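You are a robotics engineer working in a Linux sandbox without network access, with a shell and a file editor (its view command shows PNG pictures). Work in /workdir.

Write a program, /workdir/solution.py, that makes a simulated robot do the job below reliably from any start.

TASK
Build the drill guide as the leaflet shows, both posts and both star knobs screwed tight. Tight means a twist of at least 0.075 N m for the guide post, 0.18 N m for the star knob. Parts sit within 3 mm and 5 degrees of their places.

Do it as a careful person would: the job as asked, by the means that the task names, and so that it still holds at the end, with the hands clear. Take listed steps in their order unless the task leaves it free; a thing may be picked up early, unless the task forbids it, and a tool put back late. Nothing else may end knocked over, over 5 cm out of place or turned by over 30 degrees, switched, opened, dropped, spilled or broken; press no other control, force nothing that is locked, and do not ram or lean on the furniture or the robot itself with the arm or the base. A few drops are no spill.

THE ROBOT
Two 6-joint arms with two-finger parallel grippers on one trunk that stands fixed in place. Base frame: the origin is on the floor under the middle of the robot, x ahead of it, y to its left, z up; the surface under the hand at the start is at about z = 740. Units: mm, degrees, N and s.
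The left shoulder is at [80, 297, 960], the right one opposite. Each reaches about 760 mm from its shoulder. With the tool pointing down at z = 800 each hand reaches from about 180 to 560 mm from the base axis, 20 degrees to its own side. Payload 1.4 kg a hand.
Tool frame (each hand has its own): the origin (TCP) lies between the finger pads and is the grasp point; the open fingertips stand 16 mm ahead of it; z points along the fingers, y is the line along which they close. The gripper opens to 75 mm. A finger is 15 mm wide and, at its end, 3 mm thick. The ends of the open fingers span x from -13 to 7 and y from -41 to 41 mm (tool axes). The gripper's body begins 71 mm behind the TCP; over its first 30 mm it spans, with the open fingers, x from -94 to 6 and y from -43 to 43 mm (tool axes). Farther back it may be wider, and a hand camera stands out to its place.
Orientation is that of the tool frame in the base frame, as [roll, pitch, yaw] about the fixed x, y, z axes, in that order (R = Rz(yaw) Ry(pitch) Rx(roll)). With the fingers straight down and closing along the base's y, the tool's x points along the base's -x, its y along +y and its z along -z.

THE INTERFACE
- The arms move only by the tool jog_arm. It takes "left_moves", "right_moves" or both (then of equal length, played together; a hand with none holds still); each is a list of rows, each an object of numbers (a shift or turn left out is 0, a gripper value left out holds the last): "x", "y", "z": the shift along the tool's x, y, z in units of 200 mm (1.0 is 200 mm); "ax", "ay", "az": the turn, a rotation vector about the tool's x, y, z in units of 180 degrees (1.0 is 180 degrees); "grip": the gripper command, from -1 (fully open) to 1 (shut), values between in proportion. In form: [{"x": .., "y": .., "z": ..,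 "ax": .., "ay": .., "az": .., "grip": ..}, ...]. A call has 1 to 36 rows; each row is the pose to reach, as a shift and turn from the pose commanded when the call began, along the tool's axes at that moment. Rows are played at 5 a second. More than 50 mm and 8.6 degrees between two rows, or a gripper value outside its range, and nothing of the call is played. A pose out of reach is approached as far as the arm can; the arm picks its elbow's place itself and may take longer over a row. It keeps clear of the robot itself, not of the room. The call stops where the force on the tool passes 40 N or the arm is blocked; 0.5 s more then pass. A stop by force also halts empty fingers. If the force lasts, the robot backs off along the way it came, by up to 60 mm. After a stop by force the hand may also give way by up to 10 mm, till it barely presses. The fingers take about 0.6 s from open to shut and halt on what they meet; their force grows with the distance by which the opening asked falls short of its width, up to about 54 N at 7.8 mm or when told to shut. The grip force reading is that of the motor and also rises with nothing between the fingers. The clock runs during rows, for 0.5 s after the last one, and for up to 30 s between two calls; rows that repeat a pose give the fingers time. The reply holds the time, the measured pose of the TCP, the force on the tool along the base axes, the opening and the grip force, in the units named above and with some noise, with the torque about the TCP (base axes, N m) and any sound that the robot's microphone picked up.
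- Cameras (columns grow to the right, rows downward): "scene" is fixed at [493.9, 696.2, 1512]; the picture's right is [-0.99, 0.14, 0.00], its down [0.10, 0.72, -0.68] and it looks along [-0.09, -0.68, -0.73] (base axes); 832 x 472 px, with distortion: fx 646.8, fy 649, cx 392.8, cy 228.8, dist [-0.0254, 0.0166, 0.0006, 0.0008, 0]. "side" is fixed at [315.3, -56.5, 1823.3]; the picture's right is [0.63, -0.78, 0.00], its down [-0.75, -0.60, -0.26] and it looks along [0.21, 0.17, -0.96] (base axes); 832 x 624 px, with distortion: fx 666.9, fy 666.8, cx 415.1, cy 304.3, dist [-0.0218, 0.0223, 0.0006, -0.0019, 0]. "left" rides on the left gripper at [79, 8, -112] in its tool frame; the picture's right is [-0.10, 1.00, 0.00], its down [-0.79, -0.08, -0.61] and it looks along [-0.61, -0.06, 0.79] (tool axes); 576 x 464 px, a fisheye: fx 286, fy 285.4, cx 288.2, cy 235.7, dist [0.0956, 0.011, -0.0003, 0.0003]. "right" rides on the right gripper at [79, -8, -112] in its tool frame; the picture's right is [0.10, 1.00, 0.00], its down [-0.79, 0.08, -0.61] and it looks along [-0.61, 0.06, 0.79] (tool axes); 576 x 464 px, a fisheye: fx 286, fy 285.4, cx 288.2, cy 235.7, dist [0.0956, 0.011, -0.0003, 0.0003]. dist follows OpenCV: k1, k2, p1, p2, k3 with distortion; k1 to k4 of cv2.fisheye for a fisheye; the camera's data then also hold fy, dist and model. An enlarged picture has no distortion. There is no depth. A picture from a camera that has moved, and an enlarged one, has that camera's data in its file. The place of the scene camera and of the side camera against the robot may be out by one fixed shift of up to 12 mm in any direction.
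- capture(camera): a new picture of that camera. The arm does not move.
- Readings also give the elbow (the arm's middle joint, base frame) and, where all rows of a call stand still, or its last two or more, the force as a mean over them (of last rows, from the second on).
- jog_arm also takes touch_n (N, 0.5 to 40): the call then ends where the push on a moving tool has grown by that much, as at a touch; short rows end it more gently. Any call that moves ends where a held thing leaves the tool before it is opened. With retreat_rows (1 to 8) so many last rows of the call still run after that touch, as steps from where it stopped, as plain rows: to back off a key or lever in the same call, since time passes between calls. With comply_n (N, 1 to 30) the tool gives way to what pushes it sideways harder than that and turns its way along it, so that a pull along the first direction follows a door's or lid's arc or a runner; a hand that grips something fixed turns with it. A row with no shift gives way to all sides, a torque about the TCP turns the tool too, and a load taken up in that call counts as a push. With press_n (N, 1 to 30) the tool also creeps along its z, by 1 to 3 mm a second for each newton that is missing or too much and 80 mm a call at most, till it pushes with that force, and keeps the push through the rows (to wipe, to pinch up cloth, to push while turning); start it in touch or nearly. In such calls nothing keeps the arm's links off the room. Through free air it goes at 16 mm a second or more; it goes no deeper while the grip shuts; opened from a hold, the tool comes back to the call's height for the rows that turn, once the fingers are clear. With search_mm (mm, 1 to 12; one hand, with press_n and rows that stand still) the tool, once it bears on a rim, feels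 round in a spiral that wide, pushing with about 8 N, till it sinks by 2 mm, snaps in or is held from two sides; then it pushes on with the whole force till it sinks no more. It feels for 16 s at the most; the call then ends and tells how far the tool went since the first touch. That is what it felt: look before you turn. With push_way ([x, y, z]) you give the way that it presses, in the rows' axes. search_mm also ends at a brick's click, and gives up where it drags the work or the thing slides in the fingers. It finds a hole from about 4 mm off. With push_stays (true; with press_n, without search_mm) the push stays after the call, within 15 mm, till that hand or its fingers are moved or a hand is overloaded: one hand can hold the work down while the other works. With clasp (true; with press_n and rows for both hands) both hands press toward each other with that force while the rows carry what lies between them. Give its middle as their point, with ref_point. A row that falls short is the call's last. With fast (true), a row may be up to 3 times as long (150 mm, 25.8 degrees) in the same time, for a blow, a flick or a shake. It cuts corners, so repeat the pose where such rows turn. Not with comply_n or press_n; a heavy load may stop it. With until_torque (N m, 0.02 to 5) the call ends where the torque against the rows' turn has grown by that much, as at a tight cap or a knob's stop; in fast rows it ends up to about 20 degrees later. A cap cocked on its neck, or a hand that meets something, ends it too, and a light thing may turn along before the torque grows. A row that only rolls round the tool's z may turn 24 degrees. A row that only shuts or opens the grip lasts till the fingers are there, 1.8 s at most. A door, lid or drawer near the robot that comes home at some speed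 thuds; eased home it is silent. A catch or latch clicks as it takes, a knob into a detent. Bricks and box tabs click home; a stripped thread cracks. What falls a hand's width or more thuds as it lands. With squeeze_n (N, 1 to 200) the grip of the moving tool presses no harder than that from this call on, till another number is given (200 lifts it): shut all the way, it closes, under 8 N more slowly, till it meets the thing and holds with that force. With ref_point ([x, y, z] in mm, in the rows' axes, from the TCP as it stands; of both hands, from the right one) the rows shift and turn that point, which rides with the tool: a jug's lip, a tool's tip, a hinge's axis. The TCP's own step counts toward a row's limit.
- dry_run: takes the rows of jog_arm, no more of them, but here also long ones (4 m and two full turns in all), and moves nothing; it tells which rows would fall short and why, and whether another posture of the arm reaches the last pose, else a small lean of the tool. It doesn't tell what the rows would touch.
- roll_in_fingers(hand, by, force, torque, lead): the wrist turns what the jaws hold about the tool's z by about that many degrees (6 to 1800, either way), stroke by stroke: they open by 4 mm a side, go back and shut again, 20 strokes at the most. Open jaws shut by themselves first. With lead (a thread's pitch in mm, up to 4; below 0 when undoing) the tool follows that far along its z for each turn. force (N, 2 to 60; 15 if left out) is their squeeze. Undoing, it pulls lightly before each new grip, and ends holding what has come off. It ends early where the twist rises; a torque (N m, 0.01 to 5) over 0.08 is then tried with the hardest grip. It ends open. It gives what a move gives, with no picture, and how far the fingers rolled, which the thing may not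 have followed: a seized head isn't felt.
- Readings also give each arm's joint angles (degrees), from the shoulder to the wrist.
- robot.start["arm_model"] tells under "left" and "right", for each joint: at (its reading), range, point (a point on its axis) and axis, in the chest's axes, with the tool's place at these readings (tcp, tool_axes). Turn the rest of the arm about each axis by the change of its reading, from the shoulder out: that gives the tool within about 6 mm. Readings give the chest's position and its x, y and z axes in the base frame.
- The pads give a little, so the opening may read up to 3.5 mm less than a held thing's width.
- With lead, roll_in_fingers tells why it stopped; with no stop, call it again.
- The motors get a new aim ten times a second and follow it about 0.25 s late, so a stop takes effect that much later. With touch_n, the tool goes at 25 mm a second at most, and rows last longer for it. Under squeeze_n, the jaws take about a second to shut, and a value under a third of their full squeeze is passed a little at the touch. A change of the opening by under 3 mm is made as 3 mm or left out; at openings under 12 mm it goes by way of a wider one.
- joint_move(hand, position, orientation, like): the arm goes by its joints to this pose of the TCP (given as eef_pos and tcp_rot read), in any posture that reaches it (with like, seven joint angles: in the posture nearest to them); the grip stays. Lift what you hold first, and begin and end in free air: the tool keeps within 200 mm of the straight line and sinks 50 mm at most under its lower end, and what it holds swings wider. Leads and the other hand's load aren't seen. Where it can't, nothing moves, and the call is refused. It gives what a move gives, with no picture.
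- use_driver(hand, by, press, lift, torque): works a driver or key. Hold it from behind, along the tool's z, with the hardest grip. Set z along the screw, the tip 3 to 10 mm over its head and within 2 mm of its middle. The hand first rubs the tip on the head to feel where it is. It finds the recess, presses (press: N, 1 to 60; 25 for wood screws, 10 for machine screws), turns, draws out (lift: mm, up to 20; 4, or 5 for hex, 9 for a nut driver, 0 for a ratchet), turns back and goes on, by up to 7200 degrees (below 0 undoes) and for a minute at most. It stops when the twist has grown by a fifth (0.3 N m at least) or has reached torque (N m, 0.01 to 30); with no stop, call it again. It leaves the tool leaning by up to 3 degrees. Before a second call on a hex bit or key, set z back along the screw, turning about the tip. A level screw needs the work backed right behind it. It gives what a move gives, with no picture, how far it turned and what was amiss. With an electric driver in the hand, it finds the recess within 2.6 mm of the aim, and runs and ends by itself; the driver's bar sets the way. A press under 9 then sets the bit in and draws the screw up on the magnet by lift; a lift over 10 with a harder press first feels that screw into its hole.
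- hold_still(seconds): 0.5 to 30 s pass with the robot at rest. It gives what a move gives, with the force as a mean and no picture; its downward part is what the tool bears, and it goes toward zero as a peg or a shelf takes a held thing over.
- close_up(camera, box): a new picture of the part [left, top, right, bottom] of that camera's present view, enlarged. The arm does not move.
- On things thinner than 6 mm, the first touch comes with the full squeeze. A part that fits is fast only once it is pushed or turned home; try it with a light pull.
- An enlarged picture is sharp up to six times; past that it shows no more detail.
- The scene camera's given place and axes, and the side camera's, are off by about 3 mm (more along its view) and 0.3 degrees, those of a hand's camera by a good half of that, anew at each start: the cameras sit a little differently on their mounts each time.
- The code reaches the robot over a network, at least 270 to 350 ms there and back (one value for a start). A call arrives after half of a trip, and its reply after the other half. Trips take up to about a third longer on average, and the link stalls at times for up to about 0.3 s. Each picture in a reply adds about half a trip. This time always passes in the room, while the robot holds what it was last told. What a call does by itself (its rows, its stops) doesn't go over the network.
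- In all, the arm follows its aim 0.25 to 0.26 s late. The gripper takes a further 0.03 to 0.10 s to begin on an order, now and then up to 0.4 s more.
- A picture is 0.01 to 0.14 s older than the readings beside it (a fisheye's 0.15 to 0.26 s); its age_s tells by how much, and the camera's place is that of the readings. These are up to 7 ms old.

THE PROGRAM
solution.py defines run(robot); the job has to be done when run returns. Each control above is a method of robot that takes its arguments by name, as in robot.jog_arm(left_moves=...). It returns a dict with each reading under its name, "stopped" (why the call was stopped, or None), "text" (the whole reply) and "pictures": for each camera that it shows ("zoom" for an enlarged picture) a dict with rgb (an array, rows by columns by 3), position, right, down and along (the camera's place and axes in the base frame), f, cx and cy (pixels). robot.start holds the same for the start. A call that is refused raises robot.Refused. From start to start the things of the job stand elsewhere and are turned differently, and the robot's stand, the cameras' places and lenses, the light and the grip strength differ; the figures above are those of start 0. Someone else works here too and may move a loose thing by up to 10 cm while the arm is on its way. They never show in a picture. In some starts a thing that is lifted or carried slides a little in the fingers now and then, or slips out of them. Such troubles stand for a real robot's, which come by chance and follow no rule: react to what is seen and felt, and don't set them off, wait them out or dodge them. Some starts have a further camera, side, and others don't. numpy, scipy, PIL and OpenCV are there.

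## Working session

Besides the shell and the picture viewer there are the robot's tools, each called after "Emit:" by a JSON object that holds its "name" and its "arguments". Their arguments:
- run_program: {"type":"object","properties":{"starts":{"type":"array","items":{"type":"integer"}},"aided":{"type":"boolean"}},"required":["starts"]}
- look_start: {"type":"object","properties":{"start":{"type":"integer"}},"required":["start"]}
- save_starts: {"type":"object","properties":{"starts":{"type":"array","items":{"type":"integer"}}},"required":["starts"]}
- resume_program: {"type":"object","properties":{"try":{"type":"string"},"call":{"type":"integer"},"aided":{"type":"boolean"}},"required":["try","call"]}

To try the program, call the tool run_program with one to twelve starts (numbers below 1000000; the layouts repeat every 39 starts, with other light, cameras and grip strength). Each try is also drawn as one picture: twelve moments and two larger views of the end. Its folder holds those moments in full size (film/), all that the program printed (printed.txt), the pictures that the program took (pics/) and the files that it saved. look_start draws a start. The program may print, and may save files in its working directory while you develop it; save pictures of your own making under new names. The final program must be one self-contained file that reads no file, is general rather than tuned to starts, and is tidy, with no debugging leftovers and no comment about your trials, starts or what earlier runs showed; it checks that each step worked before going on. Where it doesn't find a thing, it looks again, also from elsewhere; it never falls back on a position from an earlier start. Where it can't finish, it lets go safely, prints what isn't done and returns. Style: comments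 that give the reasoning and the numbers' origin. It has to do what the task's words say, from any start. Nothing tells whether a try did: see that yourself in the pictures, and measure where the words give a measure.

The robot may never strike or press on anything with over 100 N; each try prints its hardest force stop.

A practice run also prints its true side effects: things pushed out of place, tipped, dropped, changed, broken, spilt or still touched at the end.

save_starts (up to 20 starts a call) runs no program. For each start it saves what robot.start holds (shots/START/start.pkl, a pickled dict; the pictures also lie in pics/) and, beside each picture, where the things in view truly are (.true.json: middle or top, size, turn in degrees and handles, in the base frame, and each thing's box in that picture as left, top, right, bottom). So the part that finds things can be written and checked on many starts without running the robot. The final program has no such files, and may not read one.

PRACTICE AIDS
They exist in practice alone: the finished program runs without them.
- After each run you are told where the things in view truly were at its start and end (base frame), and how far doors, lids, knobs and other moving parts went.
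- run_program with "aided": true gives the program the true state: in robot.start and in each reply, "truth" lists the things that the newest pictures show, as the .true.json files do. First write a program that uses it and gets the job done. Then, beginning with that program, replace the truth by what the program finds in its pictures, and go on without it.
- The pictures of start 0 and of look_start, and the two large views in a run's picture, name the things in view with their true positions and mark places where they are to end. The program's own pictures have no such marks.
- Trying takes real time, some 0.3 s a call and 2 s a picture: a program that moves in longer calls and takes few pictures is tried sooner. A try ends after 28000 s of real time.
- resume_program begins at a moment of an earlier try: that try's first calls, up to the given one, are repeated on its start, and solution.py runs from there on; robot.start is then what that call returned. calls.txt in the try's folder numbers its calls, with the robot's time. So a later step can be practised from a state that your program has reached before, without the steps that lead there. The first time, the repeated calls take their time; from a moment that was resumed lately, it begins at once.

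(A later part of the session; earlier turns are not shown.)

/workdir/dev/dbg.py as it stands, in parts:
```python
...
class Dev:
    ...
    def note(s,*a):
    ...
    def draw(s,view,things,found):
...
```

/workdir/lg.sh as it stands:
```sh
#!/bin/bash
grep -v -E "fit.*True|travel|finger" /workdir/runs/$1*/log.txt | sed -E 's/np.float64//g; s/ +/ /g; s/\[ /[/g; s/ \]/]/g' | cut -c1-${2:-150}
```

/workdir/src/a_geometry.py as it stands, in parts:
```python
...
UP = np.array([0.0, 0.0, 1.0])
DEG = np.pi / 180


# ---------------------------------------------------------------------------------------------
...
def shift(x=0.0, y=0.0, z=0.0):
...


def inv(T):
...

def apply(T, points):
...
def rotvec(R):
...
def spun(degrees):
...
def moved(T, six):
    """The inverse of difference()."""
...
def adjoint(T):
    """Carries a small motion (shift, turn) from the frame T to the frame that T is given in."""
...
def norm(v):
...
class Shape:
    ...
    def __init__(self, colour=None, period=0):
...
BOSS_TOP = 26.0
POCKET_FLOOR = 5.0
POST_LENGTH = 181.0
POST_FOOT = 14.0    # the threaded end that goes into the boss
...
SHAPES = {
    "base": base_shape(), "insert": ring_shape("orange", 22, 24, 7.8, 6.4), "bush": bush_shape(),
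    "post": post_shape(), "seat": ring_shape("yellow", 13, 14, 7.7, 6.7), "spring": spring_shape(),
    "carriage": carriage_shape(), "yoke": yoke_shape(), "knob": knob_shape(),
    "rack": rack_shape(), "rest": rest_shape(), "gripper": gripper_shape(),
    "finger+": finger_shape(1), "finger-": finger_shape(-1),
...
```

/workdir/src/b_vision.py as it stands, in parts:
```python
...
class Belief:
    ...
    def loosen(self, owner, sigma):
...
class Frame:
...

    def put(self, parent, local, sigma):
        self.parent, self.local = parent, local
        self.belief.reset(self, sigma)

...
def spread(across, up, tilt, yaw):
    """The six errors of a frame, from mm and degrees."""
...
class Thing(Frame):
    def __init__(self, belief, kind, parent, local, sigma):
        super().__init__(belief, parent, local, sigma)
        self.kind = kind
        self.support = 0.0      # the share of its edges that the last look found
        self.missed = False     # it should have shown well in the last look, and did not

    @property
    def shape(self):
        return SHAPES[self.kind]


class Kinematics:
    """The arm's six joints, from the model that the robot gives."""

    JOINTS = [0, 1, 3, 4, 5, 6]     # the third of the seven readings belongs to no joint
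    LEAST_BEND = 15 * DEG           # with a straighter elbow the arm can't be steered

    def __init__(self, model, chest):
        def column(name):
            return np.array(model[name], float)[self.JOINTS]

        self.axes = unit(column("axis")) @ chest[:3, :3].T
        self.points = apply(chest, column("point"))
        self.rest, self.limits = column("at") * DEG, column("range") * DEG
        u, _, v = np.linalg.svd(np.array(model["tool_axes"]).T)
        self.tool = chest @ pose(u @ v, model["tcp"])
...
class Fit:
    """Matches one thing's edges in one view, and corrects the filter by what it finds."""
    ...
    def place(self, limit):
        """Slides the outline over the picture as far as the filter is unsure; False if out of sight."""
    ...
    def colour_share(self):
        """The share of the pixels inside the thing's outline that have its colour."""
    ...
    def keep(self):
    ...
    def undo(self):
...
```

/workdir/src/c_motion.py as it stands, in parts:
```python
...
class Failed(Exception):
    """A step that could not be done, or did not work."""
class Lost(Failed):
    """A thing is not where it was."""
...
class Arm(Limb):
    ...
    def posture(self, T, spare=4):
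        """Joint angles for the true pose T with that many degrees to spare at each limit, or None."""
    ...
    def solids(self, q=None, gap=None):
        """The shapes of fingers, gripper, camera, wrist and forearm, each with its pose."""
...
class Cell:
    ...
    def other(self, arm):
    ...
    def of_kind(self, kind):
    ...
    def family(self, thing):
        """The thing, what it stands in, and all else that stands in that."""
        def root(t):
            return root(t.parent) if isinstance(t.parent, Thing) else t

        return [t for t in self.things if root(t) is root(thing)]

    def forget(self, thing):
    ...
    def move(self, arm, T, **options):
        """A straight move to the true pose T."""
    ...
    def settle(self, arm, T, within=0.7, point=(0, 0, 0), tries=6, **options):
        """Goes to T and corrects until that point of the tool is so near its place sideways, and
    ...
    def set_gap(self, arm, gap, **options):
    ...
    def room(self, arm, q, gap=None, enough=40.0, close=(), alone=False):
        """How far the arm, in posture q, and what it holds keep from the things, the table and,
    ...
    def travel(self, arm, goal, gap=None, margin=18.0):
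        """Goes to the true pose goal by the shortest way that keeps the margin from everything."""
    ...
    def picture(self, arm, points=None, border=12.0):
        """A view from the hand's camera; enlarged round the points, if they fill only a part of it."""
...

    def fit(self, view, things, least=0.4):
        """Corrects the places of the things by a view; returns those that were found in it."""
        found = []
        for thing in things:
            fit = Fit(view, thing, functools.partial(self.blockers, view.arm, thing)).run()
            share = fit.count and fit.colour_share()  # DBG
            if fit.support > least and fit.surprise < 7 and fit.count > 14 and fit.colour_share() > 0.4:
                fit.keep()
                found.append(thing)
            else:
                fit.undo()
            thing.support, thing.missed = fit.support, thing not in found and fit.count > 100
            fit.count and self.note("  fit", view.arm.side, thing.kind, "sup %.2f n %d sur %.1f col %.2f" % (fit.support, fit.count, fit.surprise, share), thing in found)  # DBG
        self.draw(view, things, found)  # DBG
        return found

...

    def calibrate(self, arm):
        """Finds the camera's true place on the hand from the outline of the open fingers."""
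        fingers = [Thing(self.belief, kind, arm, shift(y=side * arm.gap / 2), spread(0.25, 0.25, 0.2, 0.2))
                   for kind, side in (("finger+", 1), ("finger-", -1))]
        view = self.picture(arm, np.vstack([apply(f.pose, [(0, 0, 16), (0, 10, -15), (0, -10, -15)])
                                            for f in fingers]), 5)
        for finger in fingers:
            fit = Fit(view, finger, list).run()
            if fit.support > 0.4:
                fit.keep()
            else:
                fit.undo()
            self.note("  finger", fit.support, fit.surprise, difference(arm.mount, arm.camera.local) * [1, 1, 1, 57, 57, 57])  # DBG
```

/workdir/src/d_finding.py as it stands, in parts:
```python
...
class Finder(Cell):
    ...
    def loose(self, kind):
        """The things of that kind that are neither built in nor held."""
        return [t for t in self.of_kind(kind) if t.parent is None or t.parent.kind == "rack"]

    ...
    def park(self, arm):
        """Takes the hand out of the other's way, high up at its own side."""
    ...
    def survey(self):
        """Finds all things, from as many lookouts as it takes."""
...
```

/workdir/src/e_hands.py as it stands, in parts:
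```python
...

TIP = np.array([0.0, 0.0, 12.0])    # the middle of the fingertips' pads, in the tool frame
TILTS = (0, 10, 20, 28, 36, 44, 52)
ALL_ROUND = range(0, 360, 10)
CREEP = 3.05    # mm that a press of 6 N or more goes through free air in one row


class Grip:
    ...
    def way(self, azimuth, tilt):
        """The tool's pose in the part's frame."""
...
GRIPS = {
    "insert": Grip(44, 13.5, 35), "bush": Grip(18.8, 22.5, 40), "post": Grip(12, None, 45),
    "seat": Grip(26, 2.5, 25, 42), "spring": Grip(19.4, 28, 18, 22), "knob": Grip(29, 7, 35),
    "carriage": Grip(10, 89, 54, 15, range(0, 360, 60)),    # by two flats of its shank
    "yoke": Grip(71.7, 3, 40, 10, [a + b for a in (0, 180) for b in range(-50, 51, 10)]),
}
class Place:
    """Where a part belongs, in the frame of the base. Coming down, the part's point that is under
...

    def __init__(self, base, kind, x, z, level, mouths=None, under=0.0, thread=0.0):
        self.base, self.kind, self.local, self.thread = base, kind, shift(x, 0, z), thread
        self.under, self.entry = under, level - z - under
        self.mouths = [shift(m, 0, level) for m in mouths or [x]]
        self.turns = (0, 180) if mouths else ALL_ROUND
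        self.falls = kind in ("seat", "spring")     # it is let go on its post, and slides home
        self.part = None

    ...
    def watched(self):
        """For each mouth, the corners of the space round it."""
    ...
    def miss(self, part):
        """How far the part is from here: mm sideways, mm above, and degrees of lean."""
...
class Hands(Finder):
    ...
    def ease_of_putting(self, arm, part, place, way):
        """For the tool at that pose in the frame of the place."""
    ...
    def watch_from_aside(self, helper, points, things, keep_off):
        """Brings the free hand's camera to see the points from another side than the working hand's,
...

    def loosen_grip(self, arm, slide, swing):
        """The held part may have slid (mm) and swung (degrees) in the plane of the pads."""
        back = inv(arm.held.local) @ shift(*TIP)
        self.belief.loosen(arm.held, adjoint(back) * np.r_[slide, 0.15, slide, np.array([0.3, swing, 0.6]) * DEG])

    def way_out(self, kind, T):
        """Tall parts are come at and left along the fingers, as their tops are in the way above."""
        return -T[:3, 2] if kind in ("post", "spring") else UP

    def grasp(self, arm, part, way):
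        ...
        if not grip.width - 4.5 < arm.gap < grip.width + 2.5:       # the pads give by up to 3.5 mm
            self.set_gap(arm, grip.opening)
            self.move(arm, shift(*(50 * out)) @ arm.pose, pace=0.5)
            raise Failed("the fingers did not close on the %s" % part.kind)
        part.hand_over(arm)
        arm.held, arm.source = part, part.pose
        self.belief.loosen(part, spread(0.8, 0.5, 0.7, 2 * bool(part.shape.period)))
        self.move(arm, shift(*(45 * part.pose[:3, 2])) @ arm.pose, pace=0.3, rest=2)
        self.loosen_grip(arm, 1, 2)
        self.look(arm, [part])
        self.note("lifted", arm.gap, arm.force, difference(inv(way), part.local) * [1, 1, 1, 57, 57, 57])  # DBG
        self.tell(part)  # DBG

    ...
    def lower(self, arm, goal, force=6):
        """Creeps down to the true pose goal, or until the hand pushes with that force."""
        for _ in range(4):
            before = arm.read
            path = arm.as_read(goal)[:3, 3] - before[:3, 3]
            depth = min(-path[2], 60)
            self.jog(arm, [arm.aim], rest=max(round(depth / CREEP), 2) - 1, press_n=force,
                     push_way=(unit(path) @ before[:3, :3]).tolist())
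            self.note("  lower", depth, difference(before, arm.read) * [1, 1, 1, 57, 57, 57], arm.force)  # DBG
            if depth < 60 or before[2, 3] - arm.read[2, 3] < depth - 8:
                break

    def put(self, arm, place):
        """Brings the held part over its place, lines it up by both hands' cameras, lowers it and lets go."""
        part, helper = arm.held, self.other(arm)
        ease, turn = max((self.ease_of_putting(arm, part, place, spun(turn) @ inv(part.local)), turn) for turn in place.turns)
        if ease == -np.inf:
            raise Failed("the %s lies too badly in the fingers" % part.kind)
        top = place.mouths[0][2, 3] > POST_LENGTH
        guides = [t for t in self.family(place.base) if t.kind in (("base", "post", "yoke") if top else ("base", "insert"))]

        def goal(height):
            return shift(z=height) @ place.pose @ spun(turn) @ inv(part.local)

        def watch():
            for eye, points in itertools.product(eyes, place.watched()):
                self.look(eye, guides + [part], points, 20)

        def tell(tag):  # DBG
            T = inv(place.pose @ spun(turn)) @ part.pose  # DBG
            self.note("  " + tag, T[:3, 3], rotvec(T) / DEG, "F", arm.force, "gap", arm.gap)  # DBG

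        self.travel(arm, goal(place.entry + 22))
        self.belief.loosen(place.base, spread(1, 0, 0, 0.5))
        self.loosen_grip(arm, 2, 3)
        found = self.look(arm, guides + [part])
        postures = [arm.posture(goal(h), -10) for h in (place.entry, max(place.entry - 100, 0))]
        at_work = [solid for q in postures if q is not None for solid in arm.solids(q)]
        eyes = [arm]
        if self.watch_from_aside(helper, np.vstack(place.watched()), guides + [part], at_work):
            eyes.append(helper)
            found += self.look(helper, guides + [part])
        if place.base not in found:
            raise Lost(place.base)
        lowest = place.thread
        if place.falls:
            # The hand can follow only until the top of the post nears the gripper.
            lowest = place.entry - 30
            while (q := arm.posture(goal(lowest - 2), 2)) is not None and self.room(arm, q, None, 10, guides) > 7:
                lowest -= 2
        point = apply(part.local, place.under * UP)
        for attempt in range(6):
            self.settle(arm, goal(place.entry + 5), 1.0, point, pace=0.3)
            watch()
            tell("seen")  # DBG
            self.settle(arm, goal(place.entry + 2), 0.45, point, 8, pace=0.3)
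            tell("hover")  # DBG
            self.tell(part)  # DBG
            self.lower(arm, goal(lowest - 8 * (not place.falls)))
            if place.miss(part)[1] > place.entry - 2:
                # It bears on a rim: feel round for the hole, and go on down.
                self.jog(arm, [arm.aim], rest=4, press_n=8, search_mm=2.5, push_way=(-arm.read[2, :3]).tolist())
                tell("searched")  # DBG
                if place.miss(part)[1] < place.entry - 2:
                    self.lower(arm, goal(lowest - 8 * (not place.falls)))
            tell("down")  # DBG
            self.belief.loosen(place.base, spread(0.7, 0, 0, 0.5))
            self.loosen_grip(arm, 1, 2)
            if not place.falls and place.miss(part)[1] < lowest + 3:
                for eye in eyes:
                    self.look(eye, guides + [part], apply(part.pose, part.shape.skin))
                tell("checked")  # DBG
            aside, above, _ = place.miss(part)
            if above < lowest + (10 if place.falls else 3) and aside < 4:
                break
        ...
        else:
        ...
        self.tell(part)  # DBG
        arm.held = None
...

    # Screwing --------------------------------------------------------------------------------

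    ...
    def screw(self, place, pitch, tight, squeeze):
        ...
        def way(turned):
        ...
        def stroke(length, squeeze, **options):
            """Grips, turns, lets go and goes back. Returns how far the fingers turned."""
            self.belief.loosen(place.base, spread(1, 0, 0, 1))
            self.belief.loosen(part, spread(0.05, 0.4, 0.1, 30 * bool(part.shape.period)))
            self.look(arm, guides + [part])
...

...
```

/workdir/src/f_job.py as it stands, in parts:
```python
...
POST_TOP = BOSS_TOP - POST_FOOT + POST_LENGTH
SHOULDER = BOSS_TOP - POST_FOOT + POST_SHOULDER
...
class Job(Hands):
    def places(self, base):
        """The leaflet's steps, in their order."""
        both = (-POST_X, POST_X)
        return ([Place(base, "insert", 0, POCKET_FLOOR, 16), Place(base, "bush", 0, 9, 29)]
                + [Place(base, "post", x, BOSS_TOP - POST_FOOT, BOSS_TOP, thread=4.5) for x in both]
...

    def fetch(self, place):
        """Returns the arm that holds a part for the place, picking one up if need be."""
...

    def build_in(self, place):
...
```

```bash
cd /workdir && cp -r src src_v2 && python3 - <<'EOF'
import re
def sub(path, old, new, count=1):
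    s=open(path).read()
    assert old in s, (path, old[:60])
    open(path,'w').write(s.replace(old,new,count))

# Things: root, doubt, built
sub('src/b_vision.py','''        self.missed = False     # it should have shown well in the last look, and did not

    @property
    def shape(self):
        return SHAPES[self.kind]
''','''        self.missed = False     # it should have shown well in the last look, and did not
        self.fitted = False     # it is built into the guide

    @property
    def shape(self):
        return SHAPES[self.kind]

    @property
    def root(self):
        """The thing itself, or what it stands in."""
        return self.parent.root if isinstance(self.parent, Thing) else self

    def doubt(self, mm):
        """It may have gone about that far: over the table, or in the plane of the fingers' pads."""
        root = self.root
        if root.parent is None:
            self.belief.loosen(root, spread(mm, 0, 0, 0.6 * mm * bool(root.shape.period)))
        else:
            sigma = np.r_[mm, 0.15, mm, np.array([0.3, 1.7 * mm, 0.6]) * DEG]
            self.belief.loosen(root, adjoint(inv(root.local) @ shift(*TIP)) * sigma)
''')
sub('src/a_geometry.py','''DEG = np.pi / 180
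''','''DEG = np.pi / 180
TIP = np.array([0.0, 0.0, 12.0])    # the middle of the fingertips' pads, in the tool frame
''')
sub('src/c_motion.py','''        def root(t):
            return root(t.parent) if isinstance(t.parent, Thing) else t

        return [t for t in self.things if root(t) is root(thing)]
''','''        return [t for t in self.things if t.root is thing.root]
''')
s=open('src/c_motion.py').read()
a=s.index('    def fit(self, view'); b=s.index('    def calibrate')
s=s[:a]+'''    def fit(self, view, things, least=0.4, doubts=()):
        """Corrects the places of the things by a view; returns those that were found in it. What is
        not where it was believed is sought again as if it had gone as far as each of the doubts."""
        found = []
        for thing in things:
            for doubt in (0, *doubts):
                before = self.belief.cov.copy()
                if doubt:
                    thing.doubt(doubt)
                fit = Fit(view, thing, functools.partial(self.blockers, view.arm, thing)).run()
                share = fit.count and fit.colour_share()  # DBG
                good = (fit.support > least + 0.1 * bool(doubt) and fit.surprise < 7 and fit.count > 14
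                        and fit.colour_share() > 0.4)
                fit.count and self.note("  fit", view.arm.side, thing.kind, "sup %.2f n %d sur %.1f col %.2f" % (fit.support, fit.count, fit.surprise, share), ("DOUBT%d" % doubt if doubt else "") + str(good).replace("True", "ok" if doubt else "True"))  # DBG
                thing.support, thing.missed = fit.support, not good and fit.count > 100
                if good:
                    fit.keep()
                    found.append(thing)
                    break
                fit.undo()
                self.belief.cov = before
                # If something else of the same piece has been found, the piece has not moved.
                if fit.count < 40 or any(t.root is thing.root for t in found):
                    break
        self.draw(view, things, found)  # DBG
        return found

    def look(self, arm, things, around=None, border=12.0, doubts=()):
        """Looks at the things, or at these points of them, and returns those that were found."""
        if around is None:
            around = np.vstack([apply(thing.pose, thing.shape.skin) for thing in things])
        return self.fit(self.picture(arm, around, border), things, doubts=doubts)

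'''+s[b:]
open('src/c_motion.py','w').write(s)
sub('src/d_finding.py','''        return [t for t in self.of_kind(kind) if t.parent is None or t.parent.kind == "rack"]''',
'''        return [t for t in self.of_kind(kind) if not t.fitted and t.parent not in self.arms]''')

s=open('src/e_hands.py').read()
s=s.replace('''TIP = np.array([0.0, 0.0, 12.0])    # the middle of the fingertips' pads, in the tool frame
''','')
s=s.replace('''CREEP = 3.05    # mm that a press of 6 N or more goes through free air in one row
''','''CREEP = 3.3     # mm that a press of 6 N or more goes through free air in each row but the first
''')
a=s.index('    def loosen_grip'); b=s.index('    def way_out')
s=s[:a]+s[b:]
s=s.replace('''        self.loosen_grip(arm, 1, 2)
        self.look(arm, [part])
''','''        part.doubt(1)
        self.look(arm, [part], doubts=(4,))
''')
s=s.replace("rest=max(round(depth / CREEP), 2) - 1, press_n=force","rest=max(round(depth / CREEP), 1), press_n=force")
a=s.index('    def put(self'); b=s.index('    # Screwing')
s=s[:a]+'''    def put(self, arm, place):
        """Brings the held part over its place, lines it up by both hands' cameras, lowers it and lets go."""
        part, base, helper = arm.held, place.base, self.other(arm)
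        ease, turn = max((self.ease_of_putting(arm, part, place, spun(turn) @ inv(part.local)), turn) for turn in place.turns)
        if ease == -np.inf:
            raise Failed("the %s lies too badly in the fingers" % part.kind)
        top = place.mouths[0][2, 3] > POST_LENGTH
        guides = [t for t in self.family(base) if t.kind in (("base", "post", "yoke") if top else ("base", "insert"))]

        def goal(height):
            return shift(z=height) @ place.pose @ spun(turn) @ inv(part.local)

        def tell(tag):  # DBG
            T = inv(place.pose @ spun(turn)) @ part.pose  # DBG
            self.note("  " + tag, T[:3, 3], rotvec(T) / DEG, "F", arm.force, "gap", arm.gap)  # DBG

        def aside():
            """The worst sideways miss of the part at the mouths."""
            T = inv(place.pose @ spun(turn)) @ part.pose
            ends = np.array([(mouth[0, 3] - place.local[0, 3], 0, place.under) for mouth in place.mouths])
            return norm((apply(T, ends) - ends)[:, :2]).max()

        def overview(looking):
            found = [t for eye in looking for t in self.look(eye, guides + [part], border=20, doubts=(4, 12))]
            return found

        self.travel(arm, goal(place.entry + 22))
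        base.doubt(1)
        part.doubt(2)
        found = overview([arm])
        postures = [arm.posture(goal(h), -10) for h in (place.entry, max(place.entry - 100, 0))]
        at_work = [solid for q in postures if q is not None for solid in arm.solids(q)]
        eyes = [arm]
        if self.watch_from_aside(helper, np.vstack(place.watched()), guides + [part], at_work):
            eyes.append(helper)
            found += overview([helper])
        if base not in found:
            raise Lost(base)
        lowest = place.thread
        if place.falls:
            # The hand can follow only until the top of the post nears the gripper.
            lowest = place.entry - 30
            while (q := arm.posture(goal(lowest - 2), 2)) is not None and self.room(arm, q, None, 10, guides) > 7:
                lowest -= 2
        for attempt in range(8):
            self.settle(arm, goal(place.entry + 9), 1.5, apply(part.local, place.under * UP), pace=0.3)
            for eye, points in itertools.product(eyes, place.watched()):
                self.look(eye, guides + [part], points, 20)
            tell("seen")  # DBG
            # A joint that reverses sticks for a while and bends the path. So every correction is
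            # made on the way down, and the hand goes up again if the last one is not enough.
            for height in (6, 3.8, 2.4, 1.2, 9, 6, 3.8, 2.4, 1.2):
                self.move(arm, goal(place.entry + height), pace=0.3)
                self.note("    step", height, "%.2f %.2f" % (aside(), place.miss(part)[1] - place.entry))  # DBG
                if place.miss(part)[1] < place.entry + 3.5 and aside() < place.play / 2:
                    break
            tell("hover")  # DBG
            self.tell(part)  # DBG
            self.lower(arm, goal(lowest - 8 * (not place.falls)))
            tell("down")  # DBG
            base.doubt(1 + aside() / 2)
            part.doubt(1)
            found = overview(eyes)
            tell("checked")  # DBG
            off, above, _ = place.miss(part)
            if base not in found:
                self.move(arm, shift(z=max(place.entry + 22 - above, 0)) @ arm.pose, pace=0.3)
                raise Lost(base)
            if above < lowest + (10 if place.falls else 3) and off < 4:
                break
            self.move(arm, shift(z=max(place.entry + 12 - above, 0)) @ arm.pose, pace=0.3)
            base.doubt(0.7)
            part.doubt(0.7)
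        else:
            raise Failed("the %s would not go in" % part.kind)
        self.tell(part)  # DBG
        arm.held = None
        self.set_gap(arm, GRIPS[part.kind].opening, rest=2)
        part.put(base, place.local @ shift(z=place.thread) @ spun(turn), spread(0.5, 1.5, 1, 2 * bool(part.shape.period)))
        base.doubt(1)
        self.move(arm, shift(*(30 * self.way_out("post" if place.falls else part.kind, arm.pose))) @ arm.pose, pace=0.3)
        found = [t for eye in eyes for t in self.look(eye, guides + [part], apply(part.pose, part.shape.skin), 25, (4,))]
        self.note("released", part in found, np.array(place.miss(part)))  # DBG
        self.tell(part)  # DBG
        place.part, part.fitted = part, True

'''+s[b:]
s=s.replace('''    def __init__(self, base, kind, x, z, level, mouths=None, under=0.0, thread=0.0):
        self.base, self.kind, self.local, self.thread = base, kind, shift(x, 0, z), thread
''','''    def __init__(self, base, kind, x, z, level, play, mouths=None, under=0.0, thread=0.0):
        self.base, self.kind, self.local = base, kind, shift(x, 0, z)
        self.play, self.thread = play, thread
''')
s=s.replace('''            self.belief.loosen(place.base, spread(1, 0, 0, 1))
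''','''            place.base.doubt(1.2)
''').replace("            self.look(arm, guides + [part])\n            self.settle(arm, way(0)","            self.look(arm, guides + [part], doubts=(5,))\n            self.settle(arm, way(0)")
open('src/e_hands.py','w').write(s)
s=open('src/f_job.py').read()
a=s.index('        return ([Place(base, "insert"'); b=s.index('    def fetch')
s=s[:a]+'''        return ([Place(base, "insert", 0, POCKET_FLOOR, 16, 1.9), Place(base, "bush", 0, 9, 29, 2.0)]
                + [Place(base, "post", x, BOSS_TOP - POST_FOOT, BOSS_TOP, 1.7, thread=4.5) for x in both]
                + [Place(base, "seat", x, BOSS_TOP, POST_TOP, 3) for x in both]
                + [Place(base, "spring", x, BOSS_TOP + 14, POST_TOP, 3) for x in both]
                + [Place(base, "carriage", 0, 46, POST_TOP, 2.5, both, under=49),
                   Place(base, "yoke", 0, SHOULDER, POST_TOP, 0.9, both)]
                + [Place(base, "knob", x, SHOULDER + 16, POST_TOP, 1.0, thread=6) for x in both])

'''+s[b:]
open('src/f_job.py','w').write(s)
EOF
cat > dev/x9.py <<'EOF'
from dbg import *
class J(Dev,Job):
    RAMP={'post':(12,22,32,45,54,54),'knob':(12,18,25,32,40,54)}
def run(robot):
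    s=J(robot); s.truth=robot.start.get('truth',{}); t0=time.time()
    s.survey()
    try:
        for p in s.places(s.of_kind('base')[0]):
            s.note('=====',p.kind,'real %.0f'%(time.time()-t0)); s.build_in(p)
    except Failed as e: s.note('GAVE UP',e)
    for a in s.arms: s.park(a)
    s.note('real %.0f'%(time.time()-t0))
EOF
./build.sh && sed -i 's/^from x[0-9]* import run/from x9 import run/' solution.py && cat solution.py
```

```text
import sys; sys.path.insert(0,'/workdir/dev')
from x9 import run
```

Emit:
{"name": "run_program", "arguments": {"starts": [0,5], "aided": true}}

```text
start 0: the program crashed; ended at 466 s after 270 calls; force stops 0; side effects: guide post0 is still touched; picture: runs/025_start0/film.png
truly, at the start (base frame, mm): drill guide base middle [474.0, 3.0, 753.0], turned -98.0 degrees; centre insert middle [495.0, 184.0, 752.0], turned -59.0 degrees; drill bush middle [682.0, 202.0, 770.0], turned -81.0 degrees; spring seat middle [429.0, 233.0, 747.0], turned -120.0 degrees; return spring middle [371.0, 208.0, 767.0], turned -65.0 degrees; spring seat middle [440.0, 293.0, 747.0], turned -62.0 degrees; return spring middle [362.0, 322.0, 767.0], turned -71.0 degrees; chuck carriage middle [700.0, -139.0, 806.0], turned -65.0 degrees; top yoke middle [442.0, -204.0, 748.0], turned -111.0 degrees; guide post middle [664.0, 325.0, 836.0], turned 9.0 degrees; star knob middle [541.0, -185.0, 750.0], turned 31.0 degrees; guide post middle [673.0, 261.0, 836.0], turned 9.0 degrees; star knob middle [506.0, -314.0, 750.0], turned 0.0 degrees; post rack middle [673.0, 261.0, 757.0], turned -81.0 degrees
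truly, at the end (base frame, mm): drill guide base middle [475.0, 3.0, 753.0], turned -98.0 degrees; centre insert middle [475.0, 3.0, 757.0], turned -79.0 degrees; drill bush middle [476.0, 2.0, 765.0], turned -128.0 degrees; spring seat middle [429.0, 233.0, 747.0], turned -120.0 degrees; return spring middle [371.0, 208.0, 767.0], turned -65.0 degrees; spring seat middle [440.0, 293.0, 747.0], turned -62.0 degrees; return spring middle [362.0, 322.0, 767.0], turned -71.0 degrees; chuck carriage middle [700.0, -139.0, 806.0], turned -65.0 degrees; top yoke middle [442.0, -204.0, 748.0], turned -111.0 degrees; guide post middle [484.0, 62.0, 846.0], turned 75.0 degrees; star knob middle [541.0, -185.0, 750.0], turned 31.0 degrees; guide post middle [466.0, -56.0, 843.0], turned -28.0 degrees; star knob middle [506.0, -314.0, 750.0], turned 0.0 degrees; post rack middle [673.0, 261.0, 757.0], turned -81.0 degrees; carriage rest middle [700.0, -139.0, 776.0], turned -65.0 degrees; drill guide leaflet middle [884.0, 17.0, 873.0], turned -90.0 degrees
Traceback (most recent call last):
  File "/workdir/dev/x9.py", line 9, in run
    s.note('=====',p.kind,'real %.0f'%(time.time()-t0)); s.build_in(p)
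                                                         ~~~~~~~~~~^^^
  File "/workdir/dev/core.py", line 1839, in build_in
    self.screw(place, *THREADS[place.kind])
    ~~~~~~~~~~^^^^^^^^^^^^^^^^^^^^^^^^^^^^^
  File "/workdir/dev/core.py", line 1776, in screw
    turned, stopped = stroke(span, squeeze, until_torque=tight)
                      ~~~~~~^^^^^^^^^^^^^^^^^^^^^^^^^^^^^^^^^^^
  File "/workdir/dev/core.py", line 1761, in stroke
    stopped = self.jog(arm, arc(0, length), rest=0, press_n=8, push_way=(-arm.read[2, :3]).tolist(), **options)
  File "/workdir/dev/core.py", line 1051, in jog
    reply = self.call("jog_arm", **{arm.side + "_moves": rows}, **options)
  File "/workdir/dev/dbg.py", line 27, in call
    r=super().call(name,**kw); s.calls+=1; s.clock=r.get('clock',s.clock)
  File "/workdir/dev/core.py", line 1015, in call
    reply = getattr(self.robot, name)(**arguments)
Refused: row 1 steps farther than a row can; nothing moved

start 5: the program ran to its end; ended at 1688 s after 934 calls; force stops 0; side effects: none; picture: runs/025_start5/film.png
truly, at the start (base frame, mm): drill guide base middle [398.0, -46.0, 753.0], turned -93.0 degrees; centre insert middle [369.0, 139.0, 752.0], turned -52.0 degrees; drill bush middle [583.0, 165.0, 770.0], turned -90.0 degrees; spring seat middle [622.0, 90.0, 747.0], turned -97.0 degrees; return spring middle [483.0, 141.0, 767.0], turned -61.0 degrees; spring seat middle [499.0, 203.0, 747.0], turned -67.0 degrees; return spring middle [409.0, 227.0, 767.0], turned -122.0 degrees; chuck carriage middle [639.0, -227.0, 806.0], turned -74.0 degrees; top yoke middle [523.0, -249.0, 748.0], turned -82.0 degrees; guide post middle [582.0, 290.0, 836.0], turned 0.0 degrees; star knob middle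 [299.0, -307.0, 750.0], turned -9.0 degrees; guide post middle [583.0, 225.0, 836.0], turned 0.0 degrees; star knob middle [424.0, -240.0, 750.0], turned -7.0 degrees; post rack middle [583.0, 225.0, 757.0], turned -90.0 degrees
truly, at the end (base frame, mm): drill guide base middle [398.0, -45.0, 753.0], turned -95.0 degrees; centre insert middle [399.0, -45.0, 757.0], turned -71.0 degrees; drill bush middle [399.0, -45.0, 765.0], turned -136.0 degrees; spring seat middle [403.0, 15.0, 773.0], turned -158.0 degrees; return spring middle [404.0, 15.0, 807.0], turned -89.0 degrees; spring seat middle [393.0, -105.0, 773.0], turned -105.0 degrees; return spring middle [394.0, -105.0, 807.0], turned -166.0 degrees; chuck carriage middle [399.0, -45.0, 839.0], turned -95.0 degrees; top yoke middle [398.0, -46.0, 914.0], turned -95.0 degrees; guide post middle [404.0, 15.0, 843.0], turned -45.0 degrees; star knob middle [393.0, -105.0, 932.0], turned 3.0 degrees; guide post middle [393.0, -105.0, 843.0], turned -44.0 degrees; star knob middle [404.0, 15.0, 932.0], turned -25.0 degrees; post rack middle [583.0, 225.0, 757.0], turned -90.0 degrees; carriage rest middle [635.0, -228.0, 776.0], turned -73.0 degrees
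knob: the fingers did not close on the knob
knob: the fingers did not close on the knob
knob: the fingers did not close on the knob
knob: the fingers did not close on the knob
```

```bash
cd /workdir; grep -v -E "fit |travel|finger|try |believed|after|step" runs/025_start5/log.txt | sed -E 's/np.float64//g; s/ +/ /g; s/\[ /[/g; s/ \]/]/g' | cut -c1-150 | awk '$1<420' | head -150
```

```text
 9 2 rack guess [590. 216. 740.] 88 0.79
 39 29 ===== insert real 46
 39 29 plan insert left -0.32 (10, 260)
 48 44 at grasp [0.12 -0.13 -0.66 -0.17 0.09 0.1] [-0.1 0. -0.3]
 49 46 closed 42.5 31.9 [-0.3 0.11 0.34]
 51 48 lifted 42.5 [0.59 0.05 -2.12] [-0.37 0.02 -0.75 -0.04 -0.5 -0.11]
 59 60 seen [1.91 0.68 19.37] [0.63 -0.33 0.35] F [-0.2 -1. -0.4] gap 42.5
 62 65 hover [0.13 0.13 13.51] [-0.1 0.1 -0.] F [1.5 -1.3 0.1] gap 42.5
 63 67 lower 21.37 [-0.2 -0.4 -14.2 -0.07 -0.07 0.] [-0.87 0.76 2.6]
 63 67 down [-0.23 0.06 -0.7] [-0.21 0.11 -0.] F [-0.87 0.76 2.6] gap 42.5
 65 67 checked [1.23 -0.92 -0.14] [-0.19 0.02 0.11] F [-0.87 0.76 2.6] gap 42.5
 69 71 released True [0.86 0.02 0.95]
 69 71 ===== bush real 87
 69 71 plan bush left -4.41 (20, 90)
 84 91 at grasp [0.07 0.47 -1.14 -0.05 0.14 0.33] [3.5 -1.5 0.2]
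 85 94 closed 18.0 32.5 [-1.05 0.05 0.09]
 87 96 lifted 18.0 [1.35 -0.51 -1.22] [0.15 -0.2 -0.65 0.2 0.63 0.28]
 95 109 seen [-0.64 -0.3 30.22] [-0.01 0.3 -0.1] F [-2.2 2.3 0.1] gap 18.0
 99 115 hover [0.82 -0.1 21.2] [0.01 -0.16 -0.18] F [-3.6 5.3 0.5] gap 18.0
100 118 lower 29.33 [0.7 0.7 -22.1 -0. -0. 0.1] [-0.72 0.44 4.56]
100 118 down [-0.34 -0.04 -0.75] [0.04 -0.16 -0.08] F [-0.72 0.44 4.56] gap 18.0
102 118 checked [-0.67 0.39 0.68] [0.19 -0.13 0.04] F [-0.72 0.44 4.56] gap 18.0
106 122 released True [0.67 -0.15 0.48]
106 122 ===== post real 135
106 122 plan post left -1.0 (20, 80)
119 142 at grasp [-0.32 0.01 -0.29 -0.08 0.19 0.12] [-4.3 1.3 -1.]
120 144 closed 11.2 42.2 [-1.15 0.45 0.71]
122 146 lifted 11.2 [-7.07 0.97 -3.11] [0.38 0.01 -0.5 -0.02 0.12 0.12]
130 159 seen [-0.47 -1.42 22.08] [-0.04 0.08 0.02] F [-1.1 -0.2 0.1] gap 11.2
139 171 hover [-0.93 -0.23 15.95] [0.07 0.09 0.21] F [-1.3 1.7 -2.4] gap 11.2
140 174 lower 19.33 [-1.2 -1.1 -12.6 -0.16 -0.12 0.] [2.49 -3.01 3.46]
140 174 down [0.53 0.09 3.29] [0.27 0.07 0.21] F [2.49 -3.01 3.46] gap 11.2
142 174 checked [-0.04 -0. 4.78] [0.02 -0.04 0.54] F [2.49 -3.01 3.46] gap 11.2
146 178 released True [0.37 5.6 0.13]
146 178 sweep right 10 110 160
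153 202 stroke 32 159 False 0.07 dz -2.5 gap 11.2 left 5.46 [395, -106] z756 t0 y161 [398, -46] z740 t0 y-93
159 218 stroke 32 159 False 0.07 dz -2.9 gap 11.2 left 4.45 [395, -106] z755 t0 y4 [398, -46] z740 t0 y-93
165 234 stroke 32 160 False 0.05 dz -2.4 gap 11.2 left 3.83 [395, -106] z755 t0 y-154 [398, -46] z740 t0 y-93
171 250 stroke 32 159 False 0.06 dz -2.7 gap 11.2 left 3.05 [395, -106] z754 t0 y49 [398, -46] z740 t0 y-93
177 267 stroke 32 159 False 0.05 dz -2.5 gap 11.2 left 2.30 [395, -106] z753 t0 y-107 [398, -46] z740 t0 y-93
183 283 stroke 32 160 False 0.09 dz -2.7 gap 11.2 left 1.70 [395, -106] z753 t0 y95 [398, -46] z740 t0 y-93
189 299 STOP jog_arm stopped in row 19 (right hand): the torque grew by the amount asked; the commanded pose is now the measured on
189 299 stroke 32 134 True -0.04 dz -1.5 gap 11.2 left 1.09 [395, -106] z752 t0 y-34 [398, -46] z740 t0 y-93
194 308 STOP jog_arm stopped in row 3 (right hand): the torque grew by the amount asked; the commanded pose is now the measured one
194 308 stroke 32 7 True -0.06 dz -0.3 gap 11.2 left 0.62 [395, -106] z752 t0 y-37 [398, -46] z740 t0 y-93
200 316 stroke 12 40 False 0.09 dz -4.6 gap 11.9 left 0.66 [395, -106] z752 t0 y-37 [398, -46] z740 t0 y-93
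205 324 stroke 22 40 False 0.1 dz -2.9 gap 11.5 left 0.68 [395, -106] z752 t0 y-38 [398, -46] z740 t0 y-93
210 332 stroke 32 39 False 0.18 dz -2.6 gap 11.2 left 0.79 [395, -106] z752 t0 y-43 [398, -46] z740 t0 y-93
216 341 stroke 45 39 False 0.19 dz -2.5 gap 11.2 left 0.89 [395, -106] z752 t0 y-43 [398, -46] z740 t0 y-93
221 348 stroke 54 39 False 0.25 dz -2.1 gap 11.2 left 0.72 [395, -106] z752 t0 y-43 [398, -46] z740 t0 y-93
226 356 stroke 54 38 False 0.15 dz -2.6 gap 11.2 left 0.83 [395, -106] z752 t0 y-43 [398, -46] z740 t0 y-93
228 359 ===== post real 313
228 359 plan post left -0.96 (20, 90)
245 383 at grasp [0.05 -0.05 1.63 -0.04 -0.15 0.17] [-0.9 0.2 0.7]
246 385 closed 11.2 44.3 [-0.57 0.08 0.21]
248 387 lifted 11.2 [-3.38 -0.04 -2.04] [0.42 0.3 -0.46 -0.08 0.4 0.35]
256 399 seen [-1.83 -0.19 20.84] [-0.31 0.37 -0.13] F [-1.9 1.4 -1.6] gap 11.2
260 405 hover [-0.06 0.18 15.14] [0.13 -0.15 0.25] F [0.8 -0.5 -0.6] gap 11.2
261 407 lower 18.57 [0. 0.2 -9.1 0.07 -0.06 0.04] [0.5 -0.96 4.41]
261 407 down [-0.53 0.08 6.05] [0.13 -0.05 0.29] F [0.5 -0.96 4.41] gap 11.2
263 407 checked [-0.34 0.03 5.06] [-0.11 -0.09 0.16] F [0.5 -0.96 4.41] gap 11.2
267 412 released True [0.13 5.29 0.08]
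267 412 sweep left 10 40 160
275 440 stroke 32 160 False 0.11 dz -2.6 gap 11.2 left 5.53 [401, 15] z756 t0 y159 [398, -45] z740 t0 y-93
281 457 stroke 32 160 False 0.02 dz -3.6 gap 11.2 left 4.54 [401, 15] z755 t0 y2 [398, -45] z740 t0 y-93
288 475 stroke 32 159 False 0.09 dz -2.4 gap 11.2 left 3.59 [401, 15] z755 t0 y-155 [398, -45] z740 t0 y-93
294 491 stroke 32 160 False 0.11 dz -2.9 gap 11.2 left 2.94 [402, 15] z754 t0 y47 [398, -45] z740 t0 y-93
300 508 stroke 32 159 False 0.08 dz -2.6 gap 11.2 left 2.46 [402, 15] z753 t0 y-109 [398, -45] z740 t0 y-93
306 525 stroke 32 159 False 0.06 dz -3.3 gap 11.2 left 1.70 [402, 15] z753 t0 y94 [398, -45] z740 t0 y-93
312 541 STOP jog_arm stopped in row 18 (left hand): the torque grew by the amount asked; the commanded pose is now the measured one
312 541 stroke 32 132 True -0.15 dz -1.3 gap 11.2 left 0.90 [402, 15] z752 t0 y-34 [398, -45] z740 t0 y-93
317 550 STOP jog_arm stopped in row 3 (left hand): the torque grew by the amount asked; the commanded pose is now the measured one
317 550 stroke 32 5 True -0.08 dz -0.4 gap 11.2 left 0.59 [402, 15] z752 t0 y-42 [399, -45] z740 t0 y-93
322 557 stroke 12 39 False 0.06 dz -5.5 gap 11.9 left 0.37 [402, 15] z752 t0 y-42 [399, -45] z740 t0 y-93
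327 565 stroke 22 39 False 0.1 dz -3.3 gap 11.5 left 0.58 [402, 15] z752 t0 y-43 [399, -45] z740 t0 y-93
332 573 stroke 32 39 False 0.12 dz -2.8 gap 11.2 left 0.38 [402, 15] z752 t0 y-43 [399, -45] z740 t0 y-93
337 581 stroke 45 39 False 0.15 dz -2.5 gap 11.2 left 0.60 [402, 15] z752 t0 y-43 [399, -45] z740 t0 y-93
342 588 stroke 54 39 False 0.2 dz -2.3 gap 11.2 left 0.72 [402, 15] z752 t0 y-43 [399, -45] z740 t0 y-93
347 595 stroke 54 39 False 0.21 dz -2.7 gap 11.2 left 0.73 [403, 15] z752 t0 y-43 [399, -45] z740 t0 y-93
349 599 ===== seat real 509
349 599 plan seat left -0.48 (44, 290)
361 618 at grasp [0.1 0.73 -1.79 -0.18 -0.05 0.3] [-1.9 -0.4 0.8]
362 620 closed 25.2 21.6 [-0.61 0.05 0.06]
364 622 lifted 25.2 [1.24 -0.46 -2.16] [-1.67 0. -0.99 0.11 0.22 -0.15]
372 634 seen [0.66 1.32 175.78] [-0.6 0.21 0.22] F [-0.1 1.2 -0.6] gap 25.2
375 639 hover [0.06 0.31 169.8] [-0.03 0.1 0.39] F [-1.7 3.5 -1.4] gap 25.2
376 644 lower 60 [-0.4 -0.2 -59.5 0.04 -0.05 0.07] [0.05 0.02 2.18]
377 647 lower 39.03 [-0.9 -0.6 -40.8 0.04 -0.05 -0.03] [-0.09 0.16 2.38]
377 647 down [0.24 0.19 69.38] [-0.04 -0.08 0.43] F [-0.09 0.16 2.38] gap 25.2
379 647 checked [-1.05 0.52 69.8] [1.73 0.55 0.35] F [-0.09 0.16 2.38] gap 25.2
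383 652 released True [0.44 -0.06 0.84]
383 652 ===== seat real 556
383 652 plan seat left -2.91 (44, 330)
395 671 at grasp [-0.29 0.5 -0.67 -0.1 0.27 0.] [0.8 -0.1 0.4]
396 674 closed 24.5 21.2 [1.51 -1.05 0.24]
398 676 lifted 24.5 [2.72 -0.99 -2.04] [0.62 -0. -1.77 0.09 0.01 0.08]
407 690 seen [0.05 -0.15 175.3] [-0.15 0. 0.03] F [-0.7 2.4 -0.2] gap 24.5
410 695 hover [-0.37 0.02 168.81] [-0.1 0.08 0.13] F [-0.8 0.8 1.3] gap 24.5
411 700 lower 60 [-0.1 -0.6 -59.4 0. 0. 0.] [-0.01 0.19 2.51]
412 703 lower 34.06 [-0.1 0.4 -34.7 0.07 0.08 0.] [-0.37 0.2 2.4]
412 703 down [0.28 0.57 74.39] [-0.07 0.11 0.13] F [-0.37 0.2 2.4] gap 24.5
414 703 checked [-0.25 0.16 75.4] [-0.49 -1.25 0.01] F [-0.37 0.2 2.4] gap 24.5
418 707 released True [0.49 0.32 0.95]
418 707 ===== spring real 605
418 707 plan spring left -1.65 (36, 280)
```

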